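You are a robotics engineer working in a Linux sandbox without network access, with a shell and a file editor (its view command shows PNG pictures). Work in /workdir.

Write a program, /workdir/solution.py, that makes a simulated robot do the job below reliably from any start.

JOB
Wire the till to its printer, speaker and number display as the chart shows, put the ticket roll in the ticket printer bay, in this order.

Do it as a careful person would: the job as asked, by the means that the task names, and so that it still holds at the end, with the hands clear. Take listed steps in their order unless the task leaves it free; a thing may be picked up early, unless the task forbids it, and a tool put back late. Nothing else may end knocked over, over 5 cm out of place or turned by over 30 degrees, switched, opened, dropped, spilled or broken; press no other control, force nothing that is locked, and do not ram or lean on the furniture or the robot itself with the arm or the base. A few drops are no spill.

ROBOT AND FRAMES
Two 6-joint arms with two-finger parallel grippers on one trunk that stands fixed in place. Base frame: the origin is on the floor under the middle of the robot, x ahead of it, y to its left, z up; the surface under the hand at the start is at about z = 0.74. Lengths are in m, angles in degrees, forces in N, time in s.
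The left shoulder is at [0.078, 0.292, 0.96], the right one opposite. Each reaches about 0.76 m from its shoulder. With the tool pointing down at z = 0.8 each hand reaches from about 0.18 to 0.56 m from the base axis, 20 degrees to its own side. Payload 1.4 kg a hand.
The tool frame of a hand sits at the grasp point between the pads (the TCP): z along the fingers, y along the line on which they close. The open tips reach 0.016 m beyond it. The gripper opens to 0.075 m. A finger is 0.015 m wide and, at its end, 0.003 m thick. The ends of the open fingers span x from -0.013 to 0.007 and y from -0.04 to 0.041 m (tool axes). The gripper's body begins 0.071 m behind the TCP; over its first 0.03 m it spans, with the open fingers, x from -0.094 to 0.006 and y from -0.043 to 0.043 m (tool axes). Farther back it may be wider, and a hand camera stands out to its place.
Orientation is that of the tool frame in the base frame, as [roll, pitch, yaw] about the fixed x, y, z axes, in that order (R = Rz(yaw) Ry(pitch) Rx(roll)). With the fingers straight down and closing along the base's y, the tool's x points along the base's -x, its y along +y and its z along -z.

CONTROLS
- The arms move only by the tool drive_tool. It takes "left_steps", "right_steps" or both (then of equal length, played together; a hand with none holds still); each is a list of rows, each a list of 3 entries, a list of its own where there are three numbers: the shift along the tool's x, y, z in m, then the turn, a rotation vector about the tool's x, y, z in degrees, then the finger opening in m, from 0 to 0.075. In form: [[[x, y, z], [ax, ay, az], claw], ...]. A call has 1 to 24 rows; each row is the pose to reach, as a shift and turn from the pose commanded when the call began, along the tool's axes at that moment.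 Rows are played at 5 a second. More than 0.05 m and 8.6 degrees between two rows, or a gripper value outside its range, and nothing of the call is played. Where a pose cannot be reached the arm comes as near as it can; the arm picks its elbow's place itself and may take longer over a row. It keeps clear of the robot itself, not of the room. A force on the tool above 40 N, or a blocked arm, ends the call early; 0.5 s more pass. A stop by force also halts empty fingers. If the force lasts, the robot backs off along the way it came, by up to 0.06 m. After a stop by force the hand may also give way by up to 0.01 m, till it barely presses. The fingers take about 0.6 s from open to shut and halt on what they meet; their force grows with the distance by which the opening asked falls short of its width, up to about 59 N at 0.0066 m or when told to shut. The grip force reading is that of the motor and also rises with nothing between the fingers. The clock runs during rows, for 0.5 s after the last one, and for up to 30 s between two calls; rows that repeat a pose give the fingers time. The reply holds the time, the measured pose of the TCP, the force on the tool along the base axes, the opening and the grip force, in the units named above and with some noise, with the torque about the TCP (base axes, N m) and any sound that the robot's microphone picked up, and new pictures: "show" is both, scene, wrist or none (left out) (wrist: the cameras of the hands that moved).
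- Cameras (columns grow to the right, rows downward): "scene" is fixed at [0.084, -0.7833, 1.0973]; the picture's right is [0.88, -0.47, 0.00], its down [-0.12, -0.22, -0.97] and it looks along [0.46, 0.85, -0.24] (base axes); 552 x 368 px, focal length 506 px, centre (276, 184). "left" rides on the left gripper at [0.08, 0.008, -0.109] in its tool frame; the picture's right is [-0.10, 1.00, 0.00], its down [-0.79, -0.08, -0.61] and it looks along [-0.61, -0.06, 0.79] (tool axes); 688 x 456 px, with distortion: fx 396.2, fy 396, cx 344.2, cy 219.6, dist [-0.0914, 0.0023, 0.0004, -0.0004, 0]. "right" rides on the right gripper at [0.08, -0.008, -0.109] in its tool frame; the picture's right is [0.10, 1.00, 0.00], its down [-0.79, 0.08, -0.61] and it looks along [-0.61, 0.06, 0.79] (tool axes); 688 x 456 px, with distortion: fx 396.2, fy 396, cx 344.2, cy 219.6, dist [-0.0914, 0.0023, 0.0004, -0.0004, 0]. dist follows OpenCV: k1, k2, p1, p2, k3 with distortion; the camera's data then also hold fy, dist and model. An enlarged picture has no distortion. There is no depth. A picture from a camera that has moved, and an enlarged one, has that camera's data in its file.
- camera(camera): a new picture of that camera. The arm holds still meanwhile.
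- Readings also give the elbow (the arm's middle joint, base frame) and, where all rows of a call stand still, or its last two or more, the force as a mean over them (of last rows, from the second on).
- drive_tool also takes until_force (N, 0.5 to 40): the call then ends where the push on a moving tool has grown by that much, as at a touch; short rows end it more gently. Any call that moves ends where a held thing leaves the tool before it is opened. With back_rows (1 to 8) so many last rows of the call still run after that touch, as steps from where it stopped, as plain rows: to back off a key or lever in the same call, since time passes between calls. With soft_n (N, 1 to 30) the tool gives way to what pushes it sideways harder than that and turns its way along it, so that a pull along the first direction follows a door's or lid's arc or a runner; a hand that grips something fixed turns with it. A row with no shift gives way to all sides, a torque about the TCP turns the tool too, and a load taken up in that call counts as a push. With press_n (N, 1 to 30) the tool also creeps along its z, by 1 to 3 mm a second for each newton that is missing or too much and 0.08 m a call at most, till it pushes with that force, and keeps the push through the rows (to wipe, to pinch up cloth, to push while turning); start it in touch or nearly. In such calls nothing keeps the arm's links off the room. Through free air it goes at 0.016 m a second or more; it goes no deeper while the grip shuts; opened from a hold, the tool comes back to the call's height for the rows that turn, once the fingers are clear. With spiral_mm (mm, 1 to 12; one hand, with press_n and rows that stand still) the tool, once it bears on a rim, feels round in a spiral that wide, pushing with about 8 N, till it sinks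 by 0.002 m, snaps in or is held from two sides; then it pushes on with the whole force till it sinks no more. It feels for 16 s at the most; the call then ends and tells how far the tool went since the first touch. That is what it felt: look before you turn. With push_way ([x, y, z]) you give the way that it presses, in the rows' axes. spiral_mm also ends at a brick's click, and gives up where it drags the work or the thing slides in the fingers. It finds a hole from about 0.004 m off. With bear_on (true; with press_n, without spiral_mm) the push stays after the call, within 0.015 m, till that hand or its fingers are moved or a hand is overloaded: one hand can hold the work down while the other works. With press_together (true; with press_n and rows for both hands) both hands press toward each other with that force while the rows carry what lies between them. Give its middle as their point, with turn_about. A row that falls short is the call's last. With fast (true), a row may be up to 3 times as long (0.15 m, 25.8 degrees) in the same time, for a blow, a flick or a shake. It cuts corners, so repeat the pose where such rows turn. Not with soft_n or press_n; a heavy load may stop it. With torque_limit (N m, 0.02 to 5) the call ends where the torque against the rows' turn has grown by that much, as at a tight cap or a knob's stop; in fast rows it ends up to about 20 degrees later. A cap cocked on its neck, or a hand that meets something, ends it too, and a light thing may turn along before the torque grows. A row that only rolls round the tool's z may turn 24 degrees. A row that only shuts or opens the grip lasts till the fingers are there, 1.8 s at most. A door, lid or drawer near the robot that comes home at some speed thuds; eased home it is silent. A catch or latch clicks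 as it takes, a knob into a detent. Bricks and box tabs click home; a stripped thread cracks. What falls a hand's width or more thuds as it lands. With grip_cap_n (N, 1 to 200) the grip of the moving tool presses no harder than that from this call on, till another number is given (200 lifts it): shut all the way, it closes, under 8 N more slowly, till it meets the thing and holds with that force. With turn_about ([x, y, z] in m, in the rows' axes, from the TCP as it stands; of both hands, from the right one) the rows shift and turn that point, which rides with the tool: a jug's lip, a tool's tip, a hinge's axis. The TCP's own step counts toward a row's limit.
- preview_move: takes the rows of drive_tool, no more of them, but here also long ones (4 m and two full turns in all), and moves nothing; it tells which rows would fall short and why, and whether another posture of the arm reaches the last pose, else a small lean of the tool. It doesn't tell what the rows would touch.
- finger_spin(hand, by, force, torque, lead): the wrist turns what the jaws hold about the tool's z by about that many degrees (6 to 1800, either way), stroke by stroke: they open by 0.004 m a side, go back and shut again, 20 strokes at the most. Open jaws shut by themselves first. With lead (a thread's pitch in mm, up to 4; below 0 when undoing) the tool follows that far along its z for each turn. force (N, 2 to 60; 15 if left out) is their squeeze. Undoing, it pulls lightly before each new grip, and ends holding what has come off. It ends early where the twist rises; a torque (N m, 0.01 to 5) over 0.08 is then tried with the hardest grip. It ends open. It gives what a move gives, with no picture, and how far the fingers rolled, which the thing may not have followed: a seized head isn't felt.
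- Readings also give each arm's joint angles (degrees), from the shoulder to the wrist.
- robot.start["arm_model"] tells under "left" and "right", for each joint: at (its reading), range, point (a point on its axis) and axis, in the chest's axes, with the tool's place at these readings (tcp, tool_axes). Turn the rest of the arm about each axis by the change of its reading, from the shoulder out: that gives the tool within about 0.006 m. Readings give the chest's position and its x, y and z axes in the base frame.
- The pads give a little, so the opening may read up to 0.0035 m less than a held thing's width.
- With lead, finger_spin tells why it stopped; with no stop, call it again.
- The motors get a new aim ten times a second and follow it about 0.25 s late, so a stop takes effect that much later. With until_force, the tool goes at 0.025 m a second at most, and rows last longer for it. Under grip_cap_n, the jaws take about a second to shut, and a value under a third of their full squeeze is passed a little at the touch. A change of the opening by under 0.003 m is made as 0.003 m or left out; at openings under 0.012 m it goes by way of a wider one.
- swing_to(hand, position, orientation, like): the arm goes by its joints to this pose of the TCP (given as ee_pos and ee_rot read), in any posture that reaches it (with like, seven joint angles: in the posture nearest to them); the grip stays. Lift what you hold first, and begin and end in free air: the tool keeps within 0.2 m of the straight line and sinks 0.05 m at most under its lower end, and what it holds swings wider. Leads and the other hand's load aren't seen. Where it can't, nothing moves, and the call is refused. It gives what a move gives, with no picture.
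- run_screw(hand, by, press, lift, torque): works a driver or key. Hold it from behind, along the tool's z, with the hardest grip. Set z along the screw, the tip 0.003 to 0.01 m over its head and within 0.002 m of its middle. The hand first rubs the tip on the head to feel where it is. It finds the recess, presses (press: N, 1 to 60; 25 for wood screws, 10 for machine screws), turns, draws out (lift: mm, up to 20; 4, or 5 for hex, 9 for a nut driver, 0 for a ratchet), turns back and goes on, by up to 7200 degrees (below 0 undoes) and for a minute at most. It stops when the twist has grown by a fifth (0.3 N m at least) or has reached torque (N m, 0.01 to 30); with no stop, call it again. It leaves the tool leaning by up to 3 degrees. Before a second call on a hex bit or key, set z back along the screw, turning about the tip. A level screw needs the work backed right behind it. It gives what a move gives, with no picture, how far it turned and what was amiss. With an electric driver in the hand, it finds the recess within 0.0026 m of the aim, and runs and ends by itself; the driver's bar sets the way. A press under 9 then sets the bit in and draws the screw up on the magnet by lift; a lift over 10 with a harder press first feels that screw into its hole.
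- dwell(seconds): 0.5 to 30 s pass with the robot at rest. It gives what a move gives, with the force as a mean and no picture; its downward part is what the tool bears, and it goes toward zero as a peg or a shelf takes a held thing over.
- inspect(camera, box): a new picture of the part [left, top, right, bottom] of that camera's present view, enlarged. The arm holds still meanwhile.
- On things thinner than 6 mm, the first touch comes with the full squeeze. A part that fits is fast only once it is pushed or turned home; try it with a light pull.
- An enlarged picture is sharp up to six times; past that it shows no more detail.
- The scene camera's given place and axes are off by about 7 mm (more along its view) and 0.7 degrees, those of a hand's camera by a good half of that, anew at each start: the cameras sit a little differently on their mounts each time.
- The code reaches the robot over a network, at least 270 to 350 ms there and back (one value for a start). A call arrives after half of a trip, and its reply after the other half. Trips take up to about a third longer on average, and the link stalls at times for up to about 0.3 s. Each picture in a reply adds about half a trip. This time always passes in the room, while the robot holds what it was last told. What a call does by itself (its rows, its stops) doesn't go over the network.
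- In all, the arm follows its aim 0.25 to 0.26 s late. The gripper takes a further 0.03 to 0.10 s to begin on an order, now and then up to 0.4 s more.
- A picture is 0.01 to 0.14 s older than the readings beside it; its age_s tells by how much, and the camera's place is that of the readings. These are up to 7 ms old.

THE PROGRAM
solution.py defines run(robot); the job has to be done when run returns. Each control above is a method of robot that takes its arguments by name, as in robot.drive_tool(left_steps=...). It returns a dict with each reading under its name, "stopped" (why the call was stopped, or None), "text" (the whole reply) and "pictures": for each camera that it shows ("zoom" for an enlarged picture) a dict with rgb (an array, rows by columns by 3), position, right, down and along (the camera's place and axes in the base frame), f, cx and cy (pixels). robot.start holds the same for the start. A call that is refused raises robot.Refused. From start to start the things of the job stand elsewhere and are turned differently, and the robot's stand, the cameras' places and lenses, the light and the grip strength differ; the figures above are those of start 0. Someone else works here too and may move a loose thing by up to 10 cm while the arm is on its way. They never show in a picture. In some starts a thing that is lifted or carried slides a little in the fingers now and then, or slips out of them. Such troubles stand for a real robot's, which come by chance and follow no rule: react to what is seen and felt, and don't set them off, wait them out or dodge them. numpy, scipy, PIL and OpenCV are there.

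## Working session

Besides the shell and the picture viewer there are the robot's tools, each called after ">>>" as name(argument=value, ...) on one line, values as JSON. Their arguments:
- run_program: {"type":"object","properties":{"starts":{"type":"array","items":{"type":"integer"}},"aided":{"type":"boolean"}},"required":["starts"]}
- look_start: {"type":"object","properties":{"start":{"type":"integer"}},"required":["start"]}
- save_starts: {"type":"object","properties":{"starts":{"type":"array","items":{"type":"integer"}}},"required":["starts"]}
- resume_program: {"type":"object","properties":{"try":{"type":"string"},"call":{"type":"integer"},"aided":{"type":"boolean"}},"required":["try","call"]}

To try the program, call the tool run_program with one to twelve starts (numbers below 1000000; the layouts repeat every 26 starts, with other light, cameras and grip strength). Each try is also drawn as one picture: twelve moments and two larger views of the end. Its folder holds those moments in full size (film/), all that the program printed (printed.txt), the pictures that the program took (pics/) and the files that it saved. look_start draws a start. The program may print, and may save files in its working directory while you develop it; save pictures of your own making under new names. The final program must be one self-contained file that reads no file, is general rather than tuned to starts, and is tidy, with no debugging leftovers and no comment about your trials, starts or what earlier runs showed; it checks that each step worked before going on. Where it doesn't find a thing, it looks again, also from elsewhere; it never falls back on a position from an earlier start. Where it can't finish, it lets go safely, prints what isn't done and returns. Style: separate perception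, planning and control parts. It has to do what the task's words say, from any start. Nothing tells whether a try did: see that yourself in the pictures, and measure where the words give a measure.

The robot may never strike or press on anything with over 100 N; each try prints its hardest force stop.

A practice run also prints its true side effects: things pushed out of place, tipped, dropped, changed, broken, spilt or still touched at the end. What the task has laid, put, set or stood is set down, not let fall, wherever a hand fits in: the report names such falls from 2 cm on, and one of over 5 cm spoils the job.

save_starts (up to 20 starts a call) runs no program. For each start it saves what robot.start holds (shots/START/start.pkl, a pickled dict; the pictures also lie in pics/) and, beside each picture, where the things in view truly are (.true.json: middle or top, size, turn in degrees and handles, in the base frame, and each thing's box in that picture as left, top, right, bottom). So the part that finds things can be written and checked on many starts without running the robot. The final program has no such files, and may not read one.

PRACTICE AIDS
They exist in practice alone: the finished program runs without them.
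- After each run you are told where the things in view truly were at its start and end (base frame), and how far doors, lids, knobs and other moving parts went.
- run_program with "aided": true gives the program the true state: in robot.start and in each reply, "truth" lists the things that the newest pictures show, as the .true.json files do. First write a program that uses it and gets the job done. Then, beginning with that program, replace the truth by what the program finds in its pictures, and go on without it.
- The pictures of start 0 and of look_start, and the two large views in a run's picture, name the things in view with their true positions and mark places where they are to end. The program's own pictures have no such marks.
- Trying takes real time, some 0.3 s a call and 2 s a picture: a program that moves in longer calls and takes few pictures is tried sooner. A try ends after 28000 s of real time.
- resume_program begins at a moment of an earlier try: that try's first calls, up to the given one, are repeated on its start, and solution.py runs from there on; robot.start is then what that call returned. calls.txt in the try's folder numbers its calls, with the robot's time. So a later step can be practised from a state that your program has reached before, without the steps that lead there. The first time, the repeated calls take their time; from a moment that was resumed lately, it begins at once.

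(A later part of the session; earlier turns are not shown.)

```bash
cd /workdir; cat src/50_outlines.py src/70_planning.py src/80_control.py
```

```text
# ======================================================================================
# Perception: plugs
# ======================================================================================

def tint(picture, colour):
    """How much more of the colour each pixel has than grey, cream or yellow would."""
    red, green, blue = np.moveaxis(picture.rgb, 2, 0)
    return {"blue": lambda: blue - np.maximum(red, green),
            "green": lambda: green - np.maximum(red, blue),
            "red": lambda: 0.7 * (red - 2 * green + np.minimum(green, blue))}[colour]()


def tinted(picture, colour):
    """The tint as a share of the brightness."""
    return tint(picture, colour) / (picture.rgb.max(axis=2) + 12)


def hull_outline(corners, eye, rounding, spacing):
    """Points and outward normals along the outline of a rounded convex body, as seen from the eye."""
    ahead = unit(corners.mean(axis=0) - eye)
    across = unit(np.cross(ahead, np.eye(3)[np.abs(ahead).argmin()]))
    local = (corners - eye) @ np.c_[across, np.cross(ahead, across), ahead]
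    order = cv2.convexHull((local[:, :2] / local[:, 2:]).astype(np.float32), returnPoints=False).ravel()
    starts, ends = corners[order], corners[np.roll(order, -1)]
    sides = unit(np.cross(starts - eye, ends - eye))
    sides *= -np.sign(sides @ ahead)[:, None]
    points, normals = [], []
    for start, end, before, side in zip(starts, ends, np.roll(sides, 1, axis=0), sides):
        bend = int(rounding * np.linalg.norm(side - before) / spacing + 0.5)
        run = int(np.linalg.norm(np.cross(end - start, ahead)) / spacing + 0.5)
        points += [np.tile(start, (bend, 1)), np.linspace(start, end, 2 * run + 1)[1::2]]
        normals += [unit(np.linspace(before, side, 2 * bend + 1)[1::2]), np.tile(side, (run, 1))]
    points, normals = np.vstack(points), np.vstack(normals)
    return points + rounding * normals, normals


def plug_outline(lead, eye):
    """Points and outward normals along the outline of a plug's body and boot, in its frame."""
    r = lead.rounding
    core = box_corners((r - lead.length, -r, r - lead.width / 2, lead.width / 2 - r,
                        r - lead.height / 2, lead.height / 2 - r))
    body, body_normals = hull_outline(core, eye, r, 0.7 * MM)
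    share = np.linspace(0, 1, 12)
    axis = np.outer(-lead.length - share * lead.boot, (1, 0, 0))
    radii = np.interp(share, (0, 1), lead.boot_radii)
    stub = np.vstack([axis, axis[-1] - np.outer(np.arange(1, 6), (1.5 * MM, 0, 0))])
    off_stub = np.linalg.norm(np.cross(unit(body - eye)[:, None], stub - eye), axis=2)
    free = (off_stub > np.pad(radii, (0, 5), "edge") + 0.7 * MM).all(axis=1)
    side = unit(np.cross((1, 0, 0), eye))
    boot_normals = np.repeat([side, -side], len(axis) - 2, axis=0)
    boot = np.tile(axis[1:-1], (2, 1)) + boot_normals * np.tile(radii[1:-1], 2)[:, None]
    depth = np.linalg.norm(body - eye, axis=1).mean()
    beyond = (eye + unit(boot - eye) * depth) @ body_normals.T - np.sum(body * body_normals, axis=1)
    clear = beyond.max(axis=1) > 1.0 * MM
    return np.vstack([body[free], boot[clear]]), np.vstack([body_normals[free], boot_normals[clear]])


def seek_edges(picture, image, pixels, ways, reach, least_step):
    """How far along each way (pixels) the image falls most steeply, and whether it does so clearly."""
    step = max(0.5, reach / 12)
    offsets = np.arange(-reach - 3 * step, reach + 3.01 * step, step)
    lines = picture.sample(image, pixels[:, None] + offsets[:, None] * ways[:, None])
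    fall = -ndimage.gaussian_filter1d(lines, 1.6, axis=1, order=1, mode="nearest")
    nearness = np.exp(-0.5 * (offsets / reach) ** 2)
    at = np.clip((fall * nearness).argmax(axis=1), 1, len(offsets) - 2)
    rows = np.arange(len(at))
    before, best, after = fall[rows, at - 1], fall[rows, at], fall[rows, at + 1]
    fine = 0.5 * (before - after) / np.minimum(before - 2 * best + after, -1e-9)
    inner, outer = lines[rows, np.maximum(at - 4, 0)], lines[rows, np.minimum(at + 4, len(offsets) - 1)]
    clear = (inner - outer > least_step) & (np.abs(fine) < 1) & picture.holds(pixels, margin=2)
    return offsets[at] + np.clip(fine, -1, 1) * step, clear, inner, outer


def fit_outline(picture, outline, edges, pose, spread, reaches, guess=None):
    """Moves a body until its outline lies on the picture's edges.

    outline(pose) gives its points and normals, edges(pixels, ways, reach) the offsets of the edges
    and which were found. The body is taken to lie within the spread (a step's six parts) of the
    pose. Gives its pose and the share of the outline that the picture confirms.
    """
    step = np.zeros(6) if guess is None else gap(pose, guess)
    share = 0.0
    for reach in reaches:
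        placed = nudged(pose, step)
        points, normals = outline(placed)
        pixels = picture.pixels(carry(placed, points))
        ways = picture.pixels(carry(placed, points + normals * MM)) - pixels
        scale = np.median(np.linalg.norm(ways, axis=1))
        ways = unit(ways)
        offsets, found = edges(pixels, ways, max(reach / MM * scale, 1.5))
        if found.sum() < 10:
            return placed, 0.0
        points, ways, goals = points[found], ways[found], (pixels + ways * offsets[:, None])[found]
        noise = 0.3 + 0.1 * scale

        def misfit(trial):
            return np.sum((picture.pixels(carry(nudged(pose, trial), points)) - goals) * ways, axis=1) / noise

        for slack in (0.6, 0.3):
            error, slope = jacobian(misfit, step)
            weight = 1 / (1 + (error / max(slack * reach / MM * scale / noise, 1.0)) ** 2) ** 2
            information = slope.T @ (slope * weight[:, None]) + np.diag(spread ** -2.0)
            step = step - np.linalg.solve(information, slope.T @ (weight * error) + step / spread ** 2)
        share = (np.abs(misfit(step)) < 2).sum() / len(found)
    return nudged(pose, step), share


def fit_plug(picture, lead, pose, spread, reach, guess=None, fingers=None):
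    """Fits a plug's outline; fingers gives the hand's pose and opening where it holds the plug."""
    image = tint(picture, lead.colour)

    def outline(placed):
        points, normals = plug_outline(lead, carry(inverse(placed), picture.pose[:3, 3]))
        if fingers is None:
            return points, normals
        to_tool = inverse(fingers[0])
        free = past_fingers(carry(to_tool @ placed, points), carry(to_tool, picture.pose[:3, 3]), fingers[1], 0.0)
        return points[free], normals[free]

    def edges(pixels, ways, reach):
        offsets, clear, inner, outer = seek_edges(picture, image, pixels, ways, reach, 7)
        return offsets, clear & (inner > 10) & (outer < 0.6 * inner)

    reaches = np.geomspace(reach, 0.7 * MM, 5)
    return fit_outline(picture, outline, edges, pose, spread, reaches, guess)


LYING_SPREAD = np.array([0.02, 0.02, 1.5 * MM, 2 * DEG, 2 * DEG, 30 * DEG])
NEAR_SPREAD = np.array([8 * MM, 8 * MM, 4 * MM, 2 * DEG, 2 * DEG, 8 * DEG])
HELD_SPREAD = np.array([4 * MM, 2 * MM, 3 * MM, 1.5 * DEG, 6 * DEG, 1.5 * DEG])


def levelled(pose):
    return level_frame(*pose[:2, 3], heading_of(pose), pose[2, 3])


def lying_plugs(picture, lead, bearings):
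    """The poses of the lead's plugs that lie on the table."""
    level, eye = TABLE_Z + lead.height / 2, picture.pose[:3, 3]
    mask = cv2.GaussianBlur(tinted(picture, lead.colour), (0, 0), 0.8) > 0.2
    mask = cv2.morphologyEx(mask.astype(np.uint8), cv2.MORPH_CLOSE, np.ones((3, 3), np.uint8))
    inside = cv2.distanceTransform(mask, cv2.DIST_L2, 5)
    rows, columns = np.nonzero(inside > 2)
    depth = (picture.on_level(np.c_[columns, rows], level) - eye) @ picture.pose[:3, 2]
    thick = np.zeros(mask.shape, bool)
    thick[rows, columns] = (inside[rows, columns] * depth / picture.focal[0] > 4.6 * MM) & (depth < 0.7)
    labels, count = ndimage.label(thick)
    soft = cv2.GaussianBlur(mask.astype(np.float32), (0, 0), 1.0)
    neck = np.outer(np.linspace(0.2, 1.2, 6) * -lead.boot - lead.length, (1, 0, 0))
    plugs = []
    for row, column in ndimage.center_of_mass(thick, labels, np.arange(1, count + 1)):
        middle = picture.on_level((column, row), level)
        if bearings.hides(eye, middle):
            continue
        poses = [level_frame(*middle[:2], heading, level) @ frame(None, -lead.middle)
                 for heading in np.arange(0, 360, 12) * DEG]
        scores = []
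        for pose in poses:
            points, normals = plug_outline(lead, carry(inverse(pose), eye))
            bands = points + normals * np.array([-1.5 * MM, 1.5 * MM])[:, None, None]
            scores.append(np.subtract(*picture.sample(soft, picture.pixels(carry(pose, bands))).mean(axis=1)))
        peaks = [i for i in np.argsort(scores)[::-1] if scores[i] >= max(0.25, *np.roll(scores, 1 - i)[:3])]
        fits = [fit_plug(picture, lead, poses[i], LYING_SPREAD, 4 * MM) for i in peaks[:3]]
        fits = [(share, pose) for pose, share in fits if share > 0.65 and abs(pose[2, 3] - level - 2 * MM) < 9 * MM
                and picture.sample(soft, picture.pixels(carry(pose, neck[None]))).mean() > 0.6]
        if fits:
            plugs.append(levelled(max(fits, key=lambda fit: fit[0])[1]))
    return plugs


def held_plug(picture, lead, tool, held, opening):
    """The pose of a plug in the fingers, in the tool frame, sought round the last known one; or None."""
    def fit(step, reach):
        return fit_plug(picture, lead, tool @ held, HELD_SPREAD, reach, nudged(tool @ held, step), (tool, opening))

    pose, share = fit(np.zeros(6), 2.5 * MM)
    if share < 0.8:
        slips = itertools.product((-5 * MM, 0, 5 * MM), (-3 * MM, 0, 3 * MM), (-12 * DEG, 0, 12 * DEG))
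        pose, share = max((fit((x, 0, z, 0, pitch, 0), 2.5 * MM) for x, z, pitch in slips), key=lambda f: f[1])
    return inverse(tool) @ pose if share > 0.65 else None


# ======================================================================================
# Planning
# ======================================================================================

@lru_cache(maxsize=None)
def hand_points(opening):
    """Points on the outside of the fingers, the gripper, the wrist and the camera, in the tool frame."""
    corners = np.array(FINGER_PROFILE)
    profile = np.vstack([np.linspace(a, b, 4, endpoint=False) for a, b in zip(corners, corners[1:])])
    thickness = np.interp(profile[:, 1], (-0.05, 0.016), (0.03, 0.003))
    fingers = [np.c_[profile[:, 0], side * (opening / 2 + outer * thickness), profile[:, 1]]
               for side in (-1, 1) for outer in (0, 1)]
    blocks = [np.array(list(itertools.product(*[np.linspace(*box[i:i + 2], 4) for i in (0, 2, 4)])))
              for box in HAND_BLOCKS]
    return np.vstack(fingers + blocks)


def plug_grip(tilt):
    """The hand in the frame of a plug that it holds by the back of the body, the fingertips low on its sides."""
    axes = tool_axes(0, tilt)
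    tip = finger_end(1, 0)[:4] @ axes.T
    nose = np.interp(tilt, (0, 45 * DEG), (10 * MM, 14 * MM))
    return frame(axes, (-nose - tip[:, 0].max(), 0, -3.8 * MM - tip[:, 2].min()))


def between(start, end, stride=0.04, swing=7.5 * DEG):
    """Poses in even steps from start (left out) to end."""
    step = gap(start, end)
    count = int(max(np.linalg.norm(step[:3]) / stride, np.linalg.norm(step[3:]) / swing)) + 1
    return [nudged(start, step * k / count) for k in range(1, count + 1)]


def through(start, corners, stride=0.04, swing=7.5 * DEG):
    return [pose for a, b in zip([start, *corners], corners) for pose in between(a, b, stride, swing)]


@dataclass
class Bench:
    """What both hands know of the things on the table: the filled ports and where the roll stands."""
    filled: set = field(default_factory=set)
    roll: np.ndarray = None


class Planner:
    """Judges poses and finds ways for one hand."""

    def __init__(self, bearings, bench):
        self.bearings, self.kinematics, self.bench = bearings, bearings.kinematics, bench

    def room(self, points):
        """Distance of the points from the devices and from the other things that stand about."""
        things = [(self.bearings.socket(port), port.lead.box) for port in self.bench.filled]
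        if self.bench.roll is not None:
            things.append((self.bench.roll, ROLL_BOX))
        others = [box_distance(carry(inverse(pose), points), box).min() for pose, box in things]
        return min([self.bearings.clearance(points).min(), *others])

    def hand_room(self, pose, opening):
        return self.room(carry(pose, hand_points(round(opening, 3))))

    def joints(self, pose, near=None):
        """The joint readings that bring the hand truly to the pose, or None."""
        errors = self.bearings.joint_errors()
        near = self.bearings.joints if near is None else near
        joints = self.kinematics.solve(inverse(self.bearings.slip) @ pose, near + errors)
        if joints is None or self.kinematics.room(joints - errors) < 0.5 * DEG:
            return None
        return joints - errors

    def azimuth(self, point):
        """The heading from the shoulder to a point."""
        return np.arctan2(*(point[:2] - self.kinematics.points[0, :2])[::-1])

    def reaches(self, pose):
        """Whether the arm gets to the pose with some room left in each joint."""
        seed = np.r_[self.azimuth(pose[:3, 3]) * self.kinematics.axes[0, 2], np.radians([30, 100, 20, 90, 0])]
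        joints = self.joints(pose, seed)
        return joints is not None and self.kinematics.room(joints) > 3 * DEG and joints[2] > 25 * DEG

    def path(self, poses):
        """The joint readings as the arm goes through the poses, or None if it cannot."""
        path = [self.bearings.joints]
        for pose in poses:
            path.append(self.joints(pose, path[-1]))
            if path[-1] is None or np.abs(path[-1] - path[-2]).max() > 40 * DEG:
                return None
        return path[1:]

    def routes(self, goal, outside):
        """Corner poses of free ways to the goal for a hand with these outside points, the shortest first."""
        start = self.bearings.tool()

        def margins(pose):
            points = carry(pose, outside)
            return np.array([self.room(points), points[:, 2].min() - TABLE_Z])

        needed = np.minimum(0.02, np.minimum(margins(start), margins(goal)) - 2 * MM)
        back, low = -self.bearings.device("till")[:3, 0], min(start[2, 3], goal[2, 3])
        detours = itertools.product((0.0, 0.03, 0.06, 0.1, 0.16, 0.22), (0.0, 0.03, 0.07, -0.05, -0.1))
        for lift, retreat in sorted(detours, key=np.linalg.norm):
            vias = [shifted(end, back * retreat + UP * max(low + lift - end[2, 3], 0)) for end in (start, goal)]
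            corners = [via for via, end in zip(vias, (start, goal)) if not np.allclose(via, end)] + [goal]
            if all((margins(pose) > needed).all() for pose in through(start, corners, 0.015)) \
                    and self.path(through(start, corners)):
                yield corners

    def views(self, target, distance, headings=()):
        """Poses that show a point in the part of the picture that the fingers leave free."""
        row = heading_of(self.bearings.device("till"))
        for tilt, heading in itertools.product((10, -8, 25, -22, 38), (*headings, row, self.azimuth(target))):
            axes = tool_axes(heading, tilt * DEG)
            pose = frame(axes, target - axes @ (CAMERA_AT + distance * FREE_SIGHT))
            if self.hand_room(pose, OPEN) > 0.02 and self.reaches(pose) \
                    and not self.bearings.hides(carry(pose, CAMERA_AT), target):
                yield pose

    def face_views(self, port, back, height, tilt):
        """Poses that show a socket's label between the open fingers."""
        foot = self.bearings.socket(port)
        foot[2, 3] = TABLE_Z
        for swing, nearer in itertools.product((0, 25, -25, 45, -45), (0, 0.03)):
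            pose = foot @ frame(turn(UP * swing * DEG)) @ frame(tool_axes(0, tilt), (nearer - back, 0, height))
            if self.hand_room(pose, OPEN) > 0.012 and self.reaches(pose):
                yield pose

    def plugging_tilts(self, port):
        """The tilts with which the hand can bring a plug right home in the port, the smallest first."""
        socket = self.bearings.socket(port)
        for tilt in np.arange(36, 53, 4) * DEG:
            home = socket @ plug_grip(tilt)
            if self.hand_room(home, port.lead.width) > 8 * MM and self.reaches(home) \
                    and self.reaches(shifted(home, -0.035 * socket[:3, 0])):
                yield tilt

    def can_grasp(self, pose):
        return (self.hand_room(pose, PLUG_OPENING) > 5 * MM and self.reaches(pose)
                and self.reaches(shifted(pose, HOVER * UP)))


PLUG_OPENING = 0.034
HOVER = 0.04


# ======================================================================================
# Control
# ======================================================================================

class Trouble(Exception):
    """A step did not work."""


# N m for each radian by which a joint trails its command.
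STIFFNESS = np.array([300.0, 300.0, 300.0, 13.0, 13.0, 13.0])


class Arm:
    """Moves one hand, in true poses, and looks through its camera."""

    def __init__(self, robot, hand, row, bench):
        self.robot, self.hand = robot, hand
        self.kinematics = Kinematics(robot.start, hand)
        self.bearings = Bearings(self.kinematics, row)
        self.planner = Planner(self.bearings, bench)
        self.opening, self.cargo, self.reply = OPEN, np.zeros((0, 3)), None
        self.note(robot.start)
        self.aim = self.bearings.read
        self.lens = self.take_in(robot.start["pictures"][hand])
        self.lens_on_tool = inverse(self.bearings.read) @ self.lens.read_pose

    def note(self, reply):
        self.reply = reply
        axes = Rotation.from_euler("xyz", self.reading("ee_rot"), degrees=True).as_matrix()
        joints = np.radians(self.reading("joint angles"))[self.kinematics.moving]
        self.bearings.note_reading(frame(axes, self.reading("ee_pos")), joints)

    def reading(self, name):
        return self.reply[f"{self.hand}_{name}"]

    @property
    def pose(self):
        return self.bearings.tool()

    def rows(self, aims):
        steps = [gap(self.aim, aim) for aim in aims]
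        return {f"{self.hand}_steps": [[s[:3].tolist(), np.degrees(s[3:]).tolist(), self.opening] for s in steps]}

    def aim_for(self, joints):
        return self.bearings.slip @ self.kinematics.chain(joints)[0]

    def lag(self):
        """How far each joint trails its command."""
        joints = self.kinematics.solve(inverse(self.bearings.slip) @ self.aim, self.bearings.joints)
        return np.zeros(6) if joints is None else joints - self.bearings.joints

    def play(self, aims, **options):
        """Commands these poses, as they would read, one a row."""
        aims = through(self.aim, aims, 0.048, 8.3 * DEG)
        for first in range(0, len(aims), 24):
            part = aims[first:first + 24]
            self.note(self.robot.drive_tool(**self.rows(part), **options))
            self.aim = part[-1]
            hitch = self.reply["stopped"] or ("out of reach" in self.reply["text"] and "it fell short")
            if hitch:
                self.aim = self.bearings.read
                raise Trouble(f"the {self.hand} arm did not get there: {hitch}")

    def follow(self, corners, stride=0.04):
        """Goes through the poses in straight lines."""
        path = self.planner.path(through(self.pose, corners, stride))
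        if path is None:
            raise Trouble(f"the {self.hand} arm cannot reach")
        lag = 0.7 * np.clip(self.lag(), -0.5 * DEG, 0.5 * DEG)
        self.play([self.aim_for(joints + lag) for joints in path + path[-1:]])

    def allows(self, corners):
        """Whether the robot would play the way through these poses in full."""
        path = self.planner.path(through(self.pose, corners))
        if path is None:
            return False
        picked = np.unique(np.linspace(0, len(path) - 1, 16).round().astype(int))
        return "fall short" not in self.robot.preview_move(**self.rows([self.aim_for(path[i]) for i in picked]))["text"]

    def way_to(self, goal, then=()):
        """Corner poses of a free way to the goal from which the arm can go on through further poses; or None."""
        width = self.reading("width")
        routes = self.planner.routes(goal, np.vstack([hand_points(round(width, 3)), self.cargo]))
        return next((corners for corners in itertools.islice(routes, 3) if self.allows([*corners, *then])), None)

    def go(self, goal, stride=0.04):
        corners = self.way_to(goal)
        if corners is None:
            raise Trouble(f"no free way for the {self.hand} hand")
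        self.follow(corners, stride)

    def go_to_any(self, goals):
        """Goes to the first of the poses that has a free way. Tells whether there was one."""
        corners = next(filter(None, map(self.way_to, itertools.islice(goals, 8))), None)
        if corners:
            self.follow(corners)
        return bool(corners)

    def press(self, pose, point, force, rows=5):
        """Goes to the pose and bears there with a force (base axes) at a point of the hand.

        The joints are springs, so each is commanded beyond its place by as much as its share of the
        force bends it. The hand then keeps its place and its tilt while it pushes.
        """
        joints = self.planner.joints(pose)
        if joints is None:
            raise Trouble(f"the {self.hand} arm cannot reach")
        force = force @ pose[:3, :3]
        torques = np.r_[force, np.cross(point, force)] @ self.kinematics.motion(joints)[1]
        first = self.bearings.joints + self.lag()
        aims = [self.aim_for(q) for q in np.linspace(first, joints + torques / STIFFNESS, rows + 1)[1:]]
        self.play(aims + aims[-1:] * 2)

    def heard(self, sound):
        return any(line.startswith("heard") and sound in line for line in self.reply["text"].splitlines())

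    def set_fingers(self, opening, **options):
        if opening != self.opening:
            self.opening = opening
            self.play([self.aim] * 3, **options)

    def look(self):
        self.play([self.aim], show="wrist")
        return self.take_in(self.reply["pictures"][self.hand])

    def look_closely(self, point, times=3.0):
        """An enlarged picture round a point."""
        half = self.lens.size / times / 2
        pixel = self.lens.pixels(point, self.bearings.mounted(self.lens_on_tool))
        middle = np.clip(pixel, half, self.lens.size - half)
        box = np.round(np.r_[middle - half, middle + half]).astype(int).tolist()
        return self.take_in(self.robot.inspect(camera=self.hand, box=box)["pictures"]["zoom"])

    def take_in(self, data):
        picture = Picture(data)
        picture.marks = self.bearings.observe(picture, self.reading("width"))
        return picture
```

```bash
cd /workdir; cat dev/x2.py dev/logger.py dev/src.py dev/build.sh dev/t_lay.py dev/montage.py; python dev/t_lay.py 2>&1 | head -80
```

```text
def view_of(B,dev,u,back,up,tilt):
    F=B.device(dev)
    return F@frame(tool_axes(0,tilt*DEG),(-back,-u,up))
def run(robot):
    robot=Logged(robot)
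    try: run2(robot)
    finally: robot.save()
def odd(A):
    t=[l for l in A.reply['text'].split('\n') if not l.startswith(('left_','right_','chest','time_s','left joints','right joints','stops so'))]
    return t if t else ''
class X:
  def __init__(s,robot,hand,lead,dev,tilt,row):
    s.A=Arm(robot,hand,row,{});s.B=s.A.bearings;s.lead=lead;s.dev=dev;s.grip=plug_grip(tilt*DEG)
    s.A.take_in(robot.start['pictures'][hand])
  def pick(s,plug):
    A,lead,grip=s.A,s.lead,s.grip
    A.set_fingers(0.04)
    near=np.array([8*MM,8*MM,4*MM,2*DEG,2*DEG,8*DEG])
    for lift in (0.04,0.014,0.0,0.0):
        A.go(shifted(plug@grip,UP*lift),0.02)
        P=A.look()
        lev=level_frame(*plug[:2,3],heading_of(plug),plug[2,3])
        plug,sh=fit_plug(P,lead,lev,near,4*MM);snap(P,lead,plug)
        print('lift',lift,plug[:3,3]*1000,'%.2f'%sh,'err',gap(A.pose,shifted(plug@grip,UP*lift))/U,len(P.marks))
        plug=level_frame(*plug[:2,3],heading_of(plug),plug[2,3])
    s.held=inverse(A.pose)@plug
    A.set_fingers(0.0)
    s.held[1,3]=0
    s.measure('closed')
    A.follow([shifted(A.pose,UP*0.04)],0.02)
  def sock(s): return s.B.socket(s.dev,s.lead.device)
  def measure(s,tag):
    A,lead=s.A,s.lead
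    inhand=np.array([4*MM,2*MM,3*MM,1.5*DEG,6*DEG,1.5*DEG]);w=A.reading('width')
    P=A.look();g1=s.B.glimpse(P,s.dev,lead.device,w,7)
    Z=A.look_closely(P,carry(A.pose@s.held,(0.0,0,0.01)));g2=s.B.glimpse(Z,s.dev,lead.device,w,3)
    q,sh2=fit_plug(Z,lead,A.pose@s.held,inhand,3*MM,fingers=(A.pose,w));snap(Z,lead,q,tag)
    s.held=inverse(A.pose)@q
    e=gap(s.sock(),q@frame(None,(lead.tip,0,0)))
    print(tag,'tip',e/U,'inhand',gap(A.pose@inverse(s.grip),q)/U,'%.2f'%sh2,g1,g2,len(P.marks),len(Z.marks))
    return e
  def at(s,x,y=0,z=0): return s.sock()@frame(None,(x-s.lead.tip,y,z))@inverse(s.held)
  def press(s,pose,F,n=5):
    A=s.A
    aim=A.pressing(pose,carry(s.held,(s.lead.tip,0,0)),s.sock()[:3,0]*F)
    A.play([nudged(A.aim,gap(A.aim,aim)*k/n) for k in range(1,n+1)]+[aim]*3)
    e=gap(s.sock(),A.pose@s.held@frame(None,(s.lead.tip,0,0)))
    f=np.array(A.reply.get(A.hand+'_mean force',A.reading('force')));m=np.array(A.reading('moment'))
    R=A.bearings.read[:3,:3];tau=-np.r_[f@R,m@R]@A.kinematics.motion(A.bearings.joints)[1]
    print(' F',F,'tip',e/U,'f',f,'m',m,'lag',A.lag()[1:4]/DEG,'tau',tau[1:4],odd(A))
    return e
def run2(robot):
    row,_=find_row([Picture(robot.start['pictures'][c]) for c in ('scene','left','right')])
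    x=X(robot,'left',LEADS[0],'printer',38,row);A,B=x.A,x.B
    for u,back,up,tilt in ((0.0,0.14,0.1,10),(0.0,0.1,0.07,35)):
        A.go(view_of(B,'printer',u,back,up,tilt));P=A.look()
        pl=lying_plugs(P,x.lead,B)
    x.pick(max(pl,key=lambda p:p[0][1,3])[0])
    for d in (0.02,0.008,0.004):
        A.go(x.at(-d,0,-0.011),0.02);x.measure('so')
    T=x.at(0,0,-0.011)
    import copy
    def peek(tag):
        keep=copy.deepcopy((B.state,B.covariance,x.held))
        B.blend('play',1.0,np.array([.3,1,1,3,.3,.3])*DEG);x.measure(tag);print('      play',(B.state-keep[0])[B.part['play']]/DEG)
        B.state,B.covariance,x.held=keep
    for F in (0,3,6,9,12,12,6,0):
        x.press(T,F)
        if F in (6,12): peek('   seen')
    x.measure('after')
    for d in (0.008,0.003,0.003):
        A.follow([x.at(-d)],0.02);x.measure('so')
    for F in (0,3): x.press(x.at(0.001),F)
    x.measure('touch')
    for d,F in ((3,4),(6,6),(9,9),(12,12),(13,15)): x.press(x.at(d*MM),F);peek('   seen')
    x.measure('home')
    x.press(A.pose,0);x.measure('rest')
    x.press(A.pose,-3);x.measure('pull');x.press(A.pose,0)
    A.set_fingers(0.035)
    A.follow([shifted(A.pose,UP*0.03-0.02*B.device('printer')[:3,0])],0.02)
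    P=A.look();snap(P);snap(A.look_closely(P,x.sock()[:3,3]))
    A.go(frame(tool_axes(0,48*DEG),(0.36,0.2,0.8)))
    A.follow([frame(tool_axes(0,48*DEG),(0.26,0.2,0.8))]);print(odd(A),A.reply['stopped'],[k for k in A.reply if 'short' in k],gap(B.read,A.aim)/U)
    A.follow([frame(tool_axes(0,48*DEG),(0.38,0.2,0.8))]);print(odd(A),gap(B.read,A.aim)/U)

import pickle,os,time,traceback
np.set_printoptions(suppress=True,linewidth=200,precision=2)
U=np.array([MM]*3+[DEG]*3)
class Logged:
    def __init__(s,robot):
        s.robot=robot;s.start=robot.start;s.Refused=robot.Refused;s.log=[robot.start]
    def __getattr__(s,name):
        f=getattr(s.robot,name)
        def call(**kw):
            r=f(**kw);r['call']=(name,kw);s.log.append(r);return r
        return call
    def save(s): pickle.dump(s.log,open('log.pkl','wb'))
def bgr(P): return np.ascontiguousarray(P.rgb[...,::-1].astype(np.uint8))
def dots(im,px,col=(0,255,255),r=1):
    for p in px: cv2.circle(im,(int(round(p[0]*16)),int(round(p[1]*16))),int(r*16),col,-1,cv2.LINE_AA,4)
def draw_plug(im,P,lead,pose,col=(0,255,255),r=1):
    pts,_=plug_outline(lead,carry(inverse(pose),P.pose[:3,3]))
    dots(im,P.pixels(carry(pose,pts)),col,r)
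    dots(im,P.pixels(carry(pose,[[lead.tip,0,0]])),(255,0,255),2*r)
_n=[0]
def snap(P,lead=None,pose=None,name=''):
    im=bgr(P)
    dots(im,[m[2] for m in getattr(P,'marks',[])],(0,255,0),1.5)
    if pose is not None: draw_plug(im,P,lead,pose)
    _n[0]+=1;cv2.imwrite(f'v{_n[0]:03d}_{name}.jpg',im,[1,92])
import os
os.environ['OMP_NUM_THREADS']='1';os.environ['OPENBLAS_NUM_THREADS']='1'
import glob,sys,pickle,time,json
sys.path.insert(0,'/workdir/dev')
from montage import montage
for _f in sorted(glob.glob('/workdir/src/*.py')): exec(compile(open(_f).read(),_f,'exec'))
np.set_printoptions(suppress=True,linewidth=200,precision=2)
U=np.array([MM]*3+[DEG]*3)
def rtool(r,h): return frame(Rotation.from_euler('xyz',r[h+'_ee_rot'],degrees=True).as_matrix(),r[h+'_ee_pos'])
def truths(s):
    L={}
    for ss in (s%26,s%26+26):
      if ss<40:
       for c in ['scene','left','right']:
        for t in json.load(open(f'/workdir/shots/{ss}/pics/000_{c}.true.json'))['things']: L[(t['name'],str(t.get('centre')))]=t
    return list(L.values())
exec(open('/workdir/dev/replay.py').read())
#!/bin/bash
# usage: build.sh [tail.py]
cd /workdir; cat src/*.py $@ > solution.py; python -m py_compile solution.py && wc -l solution.py
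exec(open('/workdir/dev/src.py').read())
S=pickle.load(open('shots/0/start.pkl','rb'))
for h in HANDS:
    k=Kinematics(S,h);print(h,k.home/DEG);print(np.c_[k.limits/DEG,k.points,k.axes]);
for s in range(26):
    T=truths(s)
    bay=[t for t in T if 'bay' in t['name']]
    out=f"{s:2d} "
    if bay: out+=f"bay {bay[0]['top'][0]:.2f} {bay[0]['top'][1]:5.2f} "
    else: out+=' '*15
    for c in ('blue','green','red'):
        P={tuple(t['centre']):t for t in T if t['name']==c+' plug'}
        P=sorted(P.values(),key=lambda t:-t['centre'][1])
        Q=[]
        for t in P:
            if not any(np.linalg.norm(np.subtract(t['centre'],q['centre']))<.02 for q in Q): Q.append(t)
        out+=c[0]+':'+' '.join(f"({t['centre'][0]*100:.0f},{t['centre'][1]*100:.0f},{t['yaw']+90:.0f})" for t in Q)+' '
    r=[t for t in T if t['name']=='ticket roll']
    if r: out+=f"roll({r[0]['centre'][0]*100:.0f},{r[0]['centre'][1]*100:.0f},{r[0]['yaw']:.0f})"
    print(out)
import sys, cv2, numpy as np
def montage(ims, cols, out, scale=1.0, labels=None):
    ims=[cv2.imread(i) if isinstance(i,str) else i for i in ims]
    ims=[cv2.resize(i,None,fx=scale,fy=scale,interpolation=cv2.INTER_AREA if scale<1 else cv2.INTER_CUBIC) for i in ims]
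    h=max(i.shape[0] for i in ims); w=max(i.shape[1] for i in ims)
    rows=(len(ims)+cols-1)//cols
    M=np.zeros((rows*h,cols*w,3),np.uint8)
    for k,i in enumerate(ims):
        r,c=divmod(k,cols); 
        i=i.copy()
        if labels: cv2.putText(i,str(labels[k]),(5,20),0,0.6,(0,255,255),2)
        M[r*h:r*h+i.shape[0],c*w:c*w+i.shape[1]]=i
    cv2.imwrite(out,M)
if __name__=='__main__':
    out=sys.argv[1]; cols=int(sys.argv[2]); scale=float(sys.argv[3])
    fs=sys.argv[4:]
    montage(fs,cols,out,scale,[f.split('/')[-1][:-4] if 'shots' not in f else f.split('/')[1] for f in fs])
left [23.77  3.36 95.42 80.94 90.12 23.66]
[[-148.    173.      0.06    0.3     0.92    0.      0.     -1.  ]
 [ -88.    118.      0.08    0.29    0.96    0.4     0.92    0.  ]
 [   2.    175.      0.09    0.29    1.22    0.4     0.92    0.  ]
 [ -88.     88.      0.32    0.18    1.25    0.4     0.92    0.  ]
 [   2.    178.      0.36    0.17    1.17    0.92   -0.4     0.  ]
 [-118.    118.      0.32    0.18    1.14   -0.01    0.      1.  ]]
right [-20.98   5.57  93.62  80.95  90.46 -20.86]
[[-148.    173.      0.06   -0.3     0.92    0.      0.      1.  ]
 [ -88.    118.      0.08   -0.31    0.96    0.36    0.93    0.  ]
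 [   2.    175.      0.1    -0.32    1.22    0.36    0.93    0.  ]
 [ -88.     88.      0.34   -0.41    1.24    0.36    0.93    0.  ]
 [   2.    178.      0.37   -0.42    1.17   -0.93    0.36    0.  ]
 [-118.    118.      0.34   -0.41    1.13   -0.01   -0.01   -1.  ]]
 0 bay 0.58  0.31 b:(46,30,-12) (43,14,-12) g:(42,-1,-25) (36,-13,-24) r:(45,7,4) (48,-28,3) roll(44,46,-27)
 1 bay 0.58  0.21 b:(51,32,-15) (46,15,-15) g:(42,-3,5) (44,-16,5) r:(34,2,-4) (32,-32,-3) roll(50,44,15)
 2 bay 0.53  0.31 b:(41,36,-11) (38,19,-10) g:(37,-7,28) (43,-18,28) r:(40,2,3) (42,-32,3) roll(45,44,132)
 3 bay 0.53  0.06 b:(41,4,-6) (39,-12,-6) g:(35,-18,29) (41,-29,28) r:(42,-20,-7) (36,-54,-10) roll(33,22,-68)
 4 bay 0.53  0.26 b:(44,30,-6) (42,13,-6) g:(40,-7,13) (43,-20,13) r:(43,-0,-3) (42,-35,-3) roll(44,45,-103)
 5 bay 0.58  0.36 b:(42,31,24) (48,15,24) g:(46,4,-20) (42,-8,-20) r:(34,10,4) (37,-24,4) roll(44,48,52)
 6 bay 0.58  0.21 b:(48,14,-20) (42,-2,-20) g:(44,-14,-31) (37,-25,-31) r:(45,-8,-8) (41,-42,-8) roll(49,34,85)
 7 bay 0.53  0.16 b:(40,19,-15) (36,3,-15) g:(32,-16,20) (37,-28,20) r:(42,-11,-3) (40,-45,-3) roll(50,42,102)
 8 bay 0.58  0.36 b:(43,41,5) (44,24,5) g:(44,1,10) (47,-11,10) r:(40,12,7) (45,-22,7) roll(44,48,158)
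 9 bay 0.58  0.21 b:(42,18,16) (47,2,16) g:(43,-13,8) (45,-26,8) r:(41,-3,5) (44,-37,5) roll(45,29,7)
10 bay 0.53  0.16 b:(43,17,-17) (38,1,-17) g:(24,-8,40) (32,-19,40) r:(39,-9,-8) (35,-43,-8) roll(31,41,13)
11 bay 0.58  0.36 b:(42,31,13) (45,14,13) g:(40,4,16) (44,-8,16) r:(39,14,12) (45,-20,10) roll(55,47,-10)
12 bay 0.58  0.11 b:(48,15,-3) (47,-2,-3) g:(40,-21,-4) (39,-34,-4) r:(36,-8,7) (40,-43,7) roll(41,35,-29)
13 bay 0.53  0.16 b:(42,11,-17) (37,-6,-17) g:(42,-19,-6) (40,-32,-6) r:(41,-14,3) (43,-49,3) roll(28,21,-27)
14 bay 0.53  0.31 b:(39,36,-7) (37,19,-7) g:(32,-3,36) (40,-14,36) r:(37,6,-6) (34,-28,-6) roll(47,43,59)
15 bay 0.53  0.41 b:(40,36,-24) (33,20,-24) g:(41,16,13) (44,4,13) r:(40,11,6) (43,-23,5) roll(38,65,-125)
16 bay 0.53  0.16 b:(34,9,29) (42,-6,30) g:(29,-21,39) (37,-31,39) r:(42,-10,-18) (32,-44,-16) roll(44,33,90)
17 bay 0.53  0.16 b:(44,17,-13) (40,1,-13) g:(42,-25,-7) (41,-38,-7) r:(30,-10,18) (41,-43,18) roll(40,28,-106)
18 bay 0.58  0.21 b:(42,16,-1) (42,-1,-1) g:(37,-10,8) (38,-23,8) r:(42,-6,4) (44,-40,4) roll(53,47,26)
19 bay 0.58  0.31 b:(49,24,-32) (40,10,-32) g:(40,1,-4) (39,-12,-4) r:(38,5,2) (39,-30,2) roll(38,40,80)
20 bay 0.53  0.26 b:(34,20,22) (40,4,22) g:(33,2,-6) (31,-11,-6) r:(41,-4,4) (43,-39,4) roll(53,42,134)
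21 bay 0.53  0.16 b:(35,13,16) (40,-3,16) g:(36,-15,9) (37,-27,15) r:(43,-8,3) (40,-42,-8) roll(50,33,2)
22 bay 0.70 -0.05 b:(57,4,-22) (51,-12,-21) g:(42,-10,-20) (38,-22,-20) r:(48,-17,-27) roll(67,9,0)
23 bay 0.58  0.11 b:(49,5,-32) (40,-9,-31) g:(41,-21,-12) (39,-33,-12) r:(34,-19,21) (47,-51,21) roll(36,33,-65)
24 bay 0.58  0.46 b:(42,49,6) (44,32,6) g:(44,15,8) (46,2,8) r:(34,24,22) (47,-8,23) roll(48,39,151)
25 bay 0.53  0.36 b:(36,29,16) (41,13,16) g:(30,12,-2) (29,-1,-2) r:(34,5,13) (42,-29,13) roll(48,55,58)
```

View /workdir/start0/pics/000_scene.png

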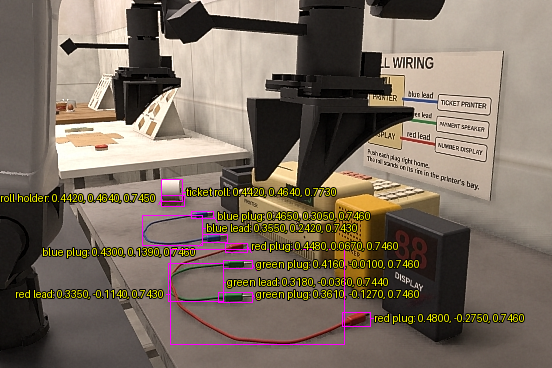

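View /workdir/start0/pics/000_left.png

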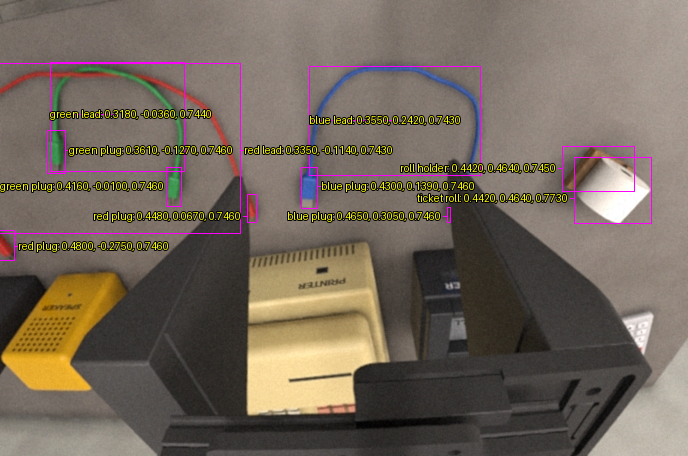

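```bash
cd /workdir; ls runs runs/011_start0 | head -80; cat shots/0/pics/000_left.true.json | head -c 2500; cat dev/replay.py
```

```text
runs:
002_start1
004_start0
005_start0
005_start26
006_start0
007_start0
008_start0
009_start0
010_start0
011_start0

runs/011_start0:
calls.txt
film
film.png
log.pkl
pics
printed.txt
solution.py
v001_.jpg
v002_.jpg
v003_.jpg
v004_.jpg
v005_closed.jpg
v006_so.jpg
v007_so.jpg
v008_so.jpg
v009_   seen.jpg
v010_   seen.jpg
v011_   seen.jpg
v012_   seen.jpg
v013_after.jpg
v014_so.jpg
v015_so.jpg
v016_so.jpg
v017_touch.jpg
v018_   seen.jpg
v019_   seen.jpg
v020_   seen.jpg
v021_   seen.jpg
v022_   seen.jpg
v023_home.jpg
v024_rest.jpg
v025_pull.jpg
v026_.jpg
v027_.jpg
{"time_s": 0.0, "things": [{"name": "blue lead", "centre": [0.355, 0.242, 0.743], "corners": [[0.348, 0.312, 0.742], [0.316, 0.188, 0.742], [0.407, 0.144, 0.746], [0.442, 0.31, 0.746]], "top_z": 0.746, "box": [309, 66, 480, 175]}, {"name": "blue plug", "centre": [0.43, 0.139, 0.746], "size": [0.016, 0.012, 0.051], "yaw": -102.0, "tilt": 90, "foot_top_z": [0.74, 0.752], "box": [301, 167, 317, 208]}, {"name": "blue plug", "centre": [0.465, 0.305, 0.746], "size": [0.016, 0.012, 0.051], "yaw": -102.0, "tilt": 90, "foot_top_z": [0.74, 0.752], "box": [447, 207, 450, 222]}, {"name": "green lead", "centre": [0.318, -0.036, 0.744], "corners": [[0.327, 0.015, 0.744], [0.284, -0.075, 0.742], [0.339, -0.117, 0.746], [0.394, 0.0, 0.746]], "top_z": 0.746, "box": [50, 62, 184, 171]}, {"name": "green plug", "centre": [0.416, -0.01, 0.746], "size": [0.012, 0.012, 0.052], "yaw": -115.0, "tilt": 90, "foot_top_z": [0.74, 0.752], "box": [166, 167, 181, 206]}, {"name": "green plug", "centre": [0.361, -0.127, 0.746], "size": [0.012, 0.012, 0.052], "yaw": -114.0, "tilt": 90, "foot_top_z": [0.74, 0.752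], "box": [47, 130, 65, 173]}, {"name": "red lead", "centre": [0.335, -0.114, 0.743], "corners": [[0.426, 0.065, 0.746], [0.321, 0.038, 0.742], [0.321, -0.239, 0.742], [0.458, -0.276, 0.746]], "top_z": 0.747, "box": [-32, 63, 240, 233]}, {"name": "red plug", "centre": [0.448, 0.067, 0.746], "size": [0.012, 0.012, 0.048], "yaw": -86.0, "tilt": 90, "foot_top_z": [0.74, 0.752], "box": [247, 194, 256, 222]}, {"name": "red plug", "centre": [0.48, -0.275, 0.746], "size": [0.012, 0.012, 0.048], "yaw": -87.0, "tilt": 90, "foot_top_z": [0.74, 0.752], "box": [-11, 230, 14, 260]}, {"name": "ticket roll", "centre": [0.442, 0.464, 0.773], "size": [0.044, 0.058, 0.058], "yaw": -27.0, "tilt": 2, "foot_top_z": [0.743, 0.803], "box": [574, 157, 651, 223]}, {"name": "roll holder", "centre": [0.442, 0.464, 0.745], "size": [0.05, 0.06, 0.011], "yaw": -27.0, "tilt": 0, "foot_top_z": [0.74, 0.751], "box": [562, 146, 634, 191]}]}def replay(run):
  L=pickle.load(open(f'/workdir/runs/{run}/log.pkl','rb'))
  kin={h:Kinematics(L[0],h) for h in HANDS}
  pics=[Picture(L[0]['pictures'][c]) for c in ('scene','left','right')]
  row,sc=find_row(pics); B={h:Bearings(kin[h],row) for h in HANDS}
  for i,r in enumerate(L):
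    if 'left_ee_pos' in r:
      for h in HANDS: B[h].note_reading(rtool(r,h),np.radians(r[h+'_joint angles'])[kin[h].moving])
      last=r
    for c,d in r.get('pictures',{}).items():
      if c=='scene' or (c=='zoom' and r.get('tag')=='side'): continue
      h=c if c!='zoom' else min(HANDS,key=lambda h:np.linalg.norm(np.subtract(last[h+'_ee_pos'],d['position'])))
      P=Picture(d)
      B[h].learn_from(B['left' if h=='right' else 'right'])
      seen=B[h].observe(P,last[h+'_width'])
      yield i,r,c,h,P,B,seen
def bgr(P): return np.ascontiguousarray(P.rgb[...,::-1].astype(np.uint8))
def dots(im,px,col=(0,255,255),r=1):
    for p in px: cv2.circle(im,(int(round(p[0]*16)),int(round(p[1]*16))),int(r*16),col,-1,cv2.LINE_AA,4)
def draw_plug(im,P,lead,pose,col=(0,255,255),r=1):
    pts,_=plug_outline(lead,carry(inverse(pose),P.pose[:3,3]))
    dots(im,P.pixels(carry(pose,pts)),col,r)
    dots(im,P.pixels(carry(pose,[[lead.tip,0,0]])),(255,0,255),2*r)
def dump(W):
  for k,v in W.part.items():
    if k=='play' or (k in DEVICES and k not in W.found): continue
    sc=U if k=='mount' else (np.array([MM,MM,DEG]) if k in DEVICES else DEG)
    print('  ',k,W.state[v]/sc,np.sqrt(np.diag(W.covariance))[v]/sc)
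```

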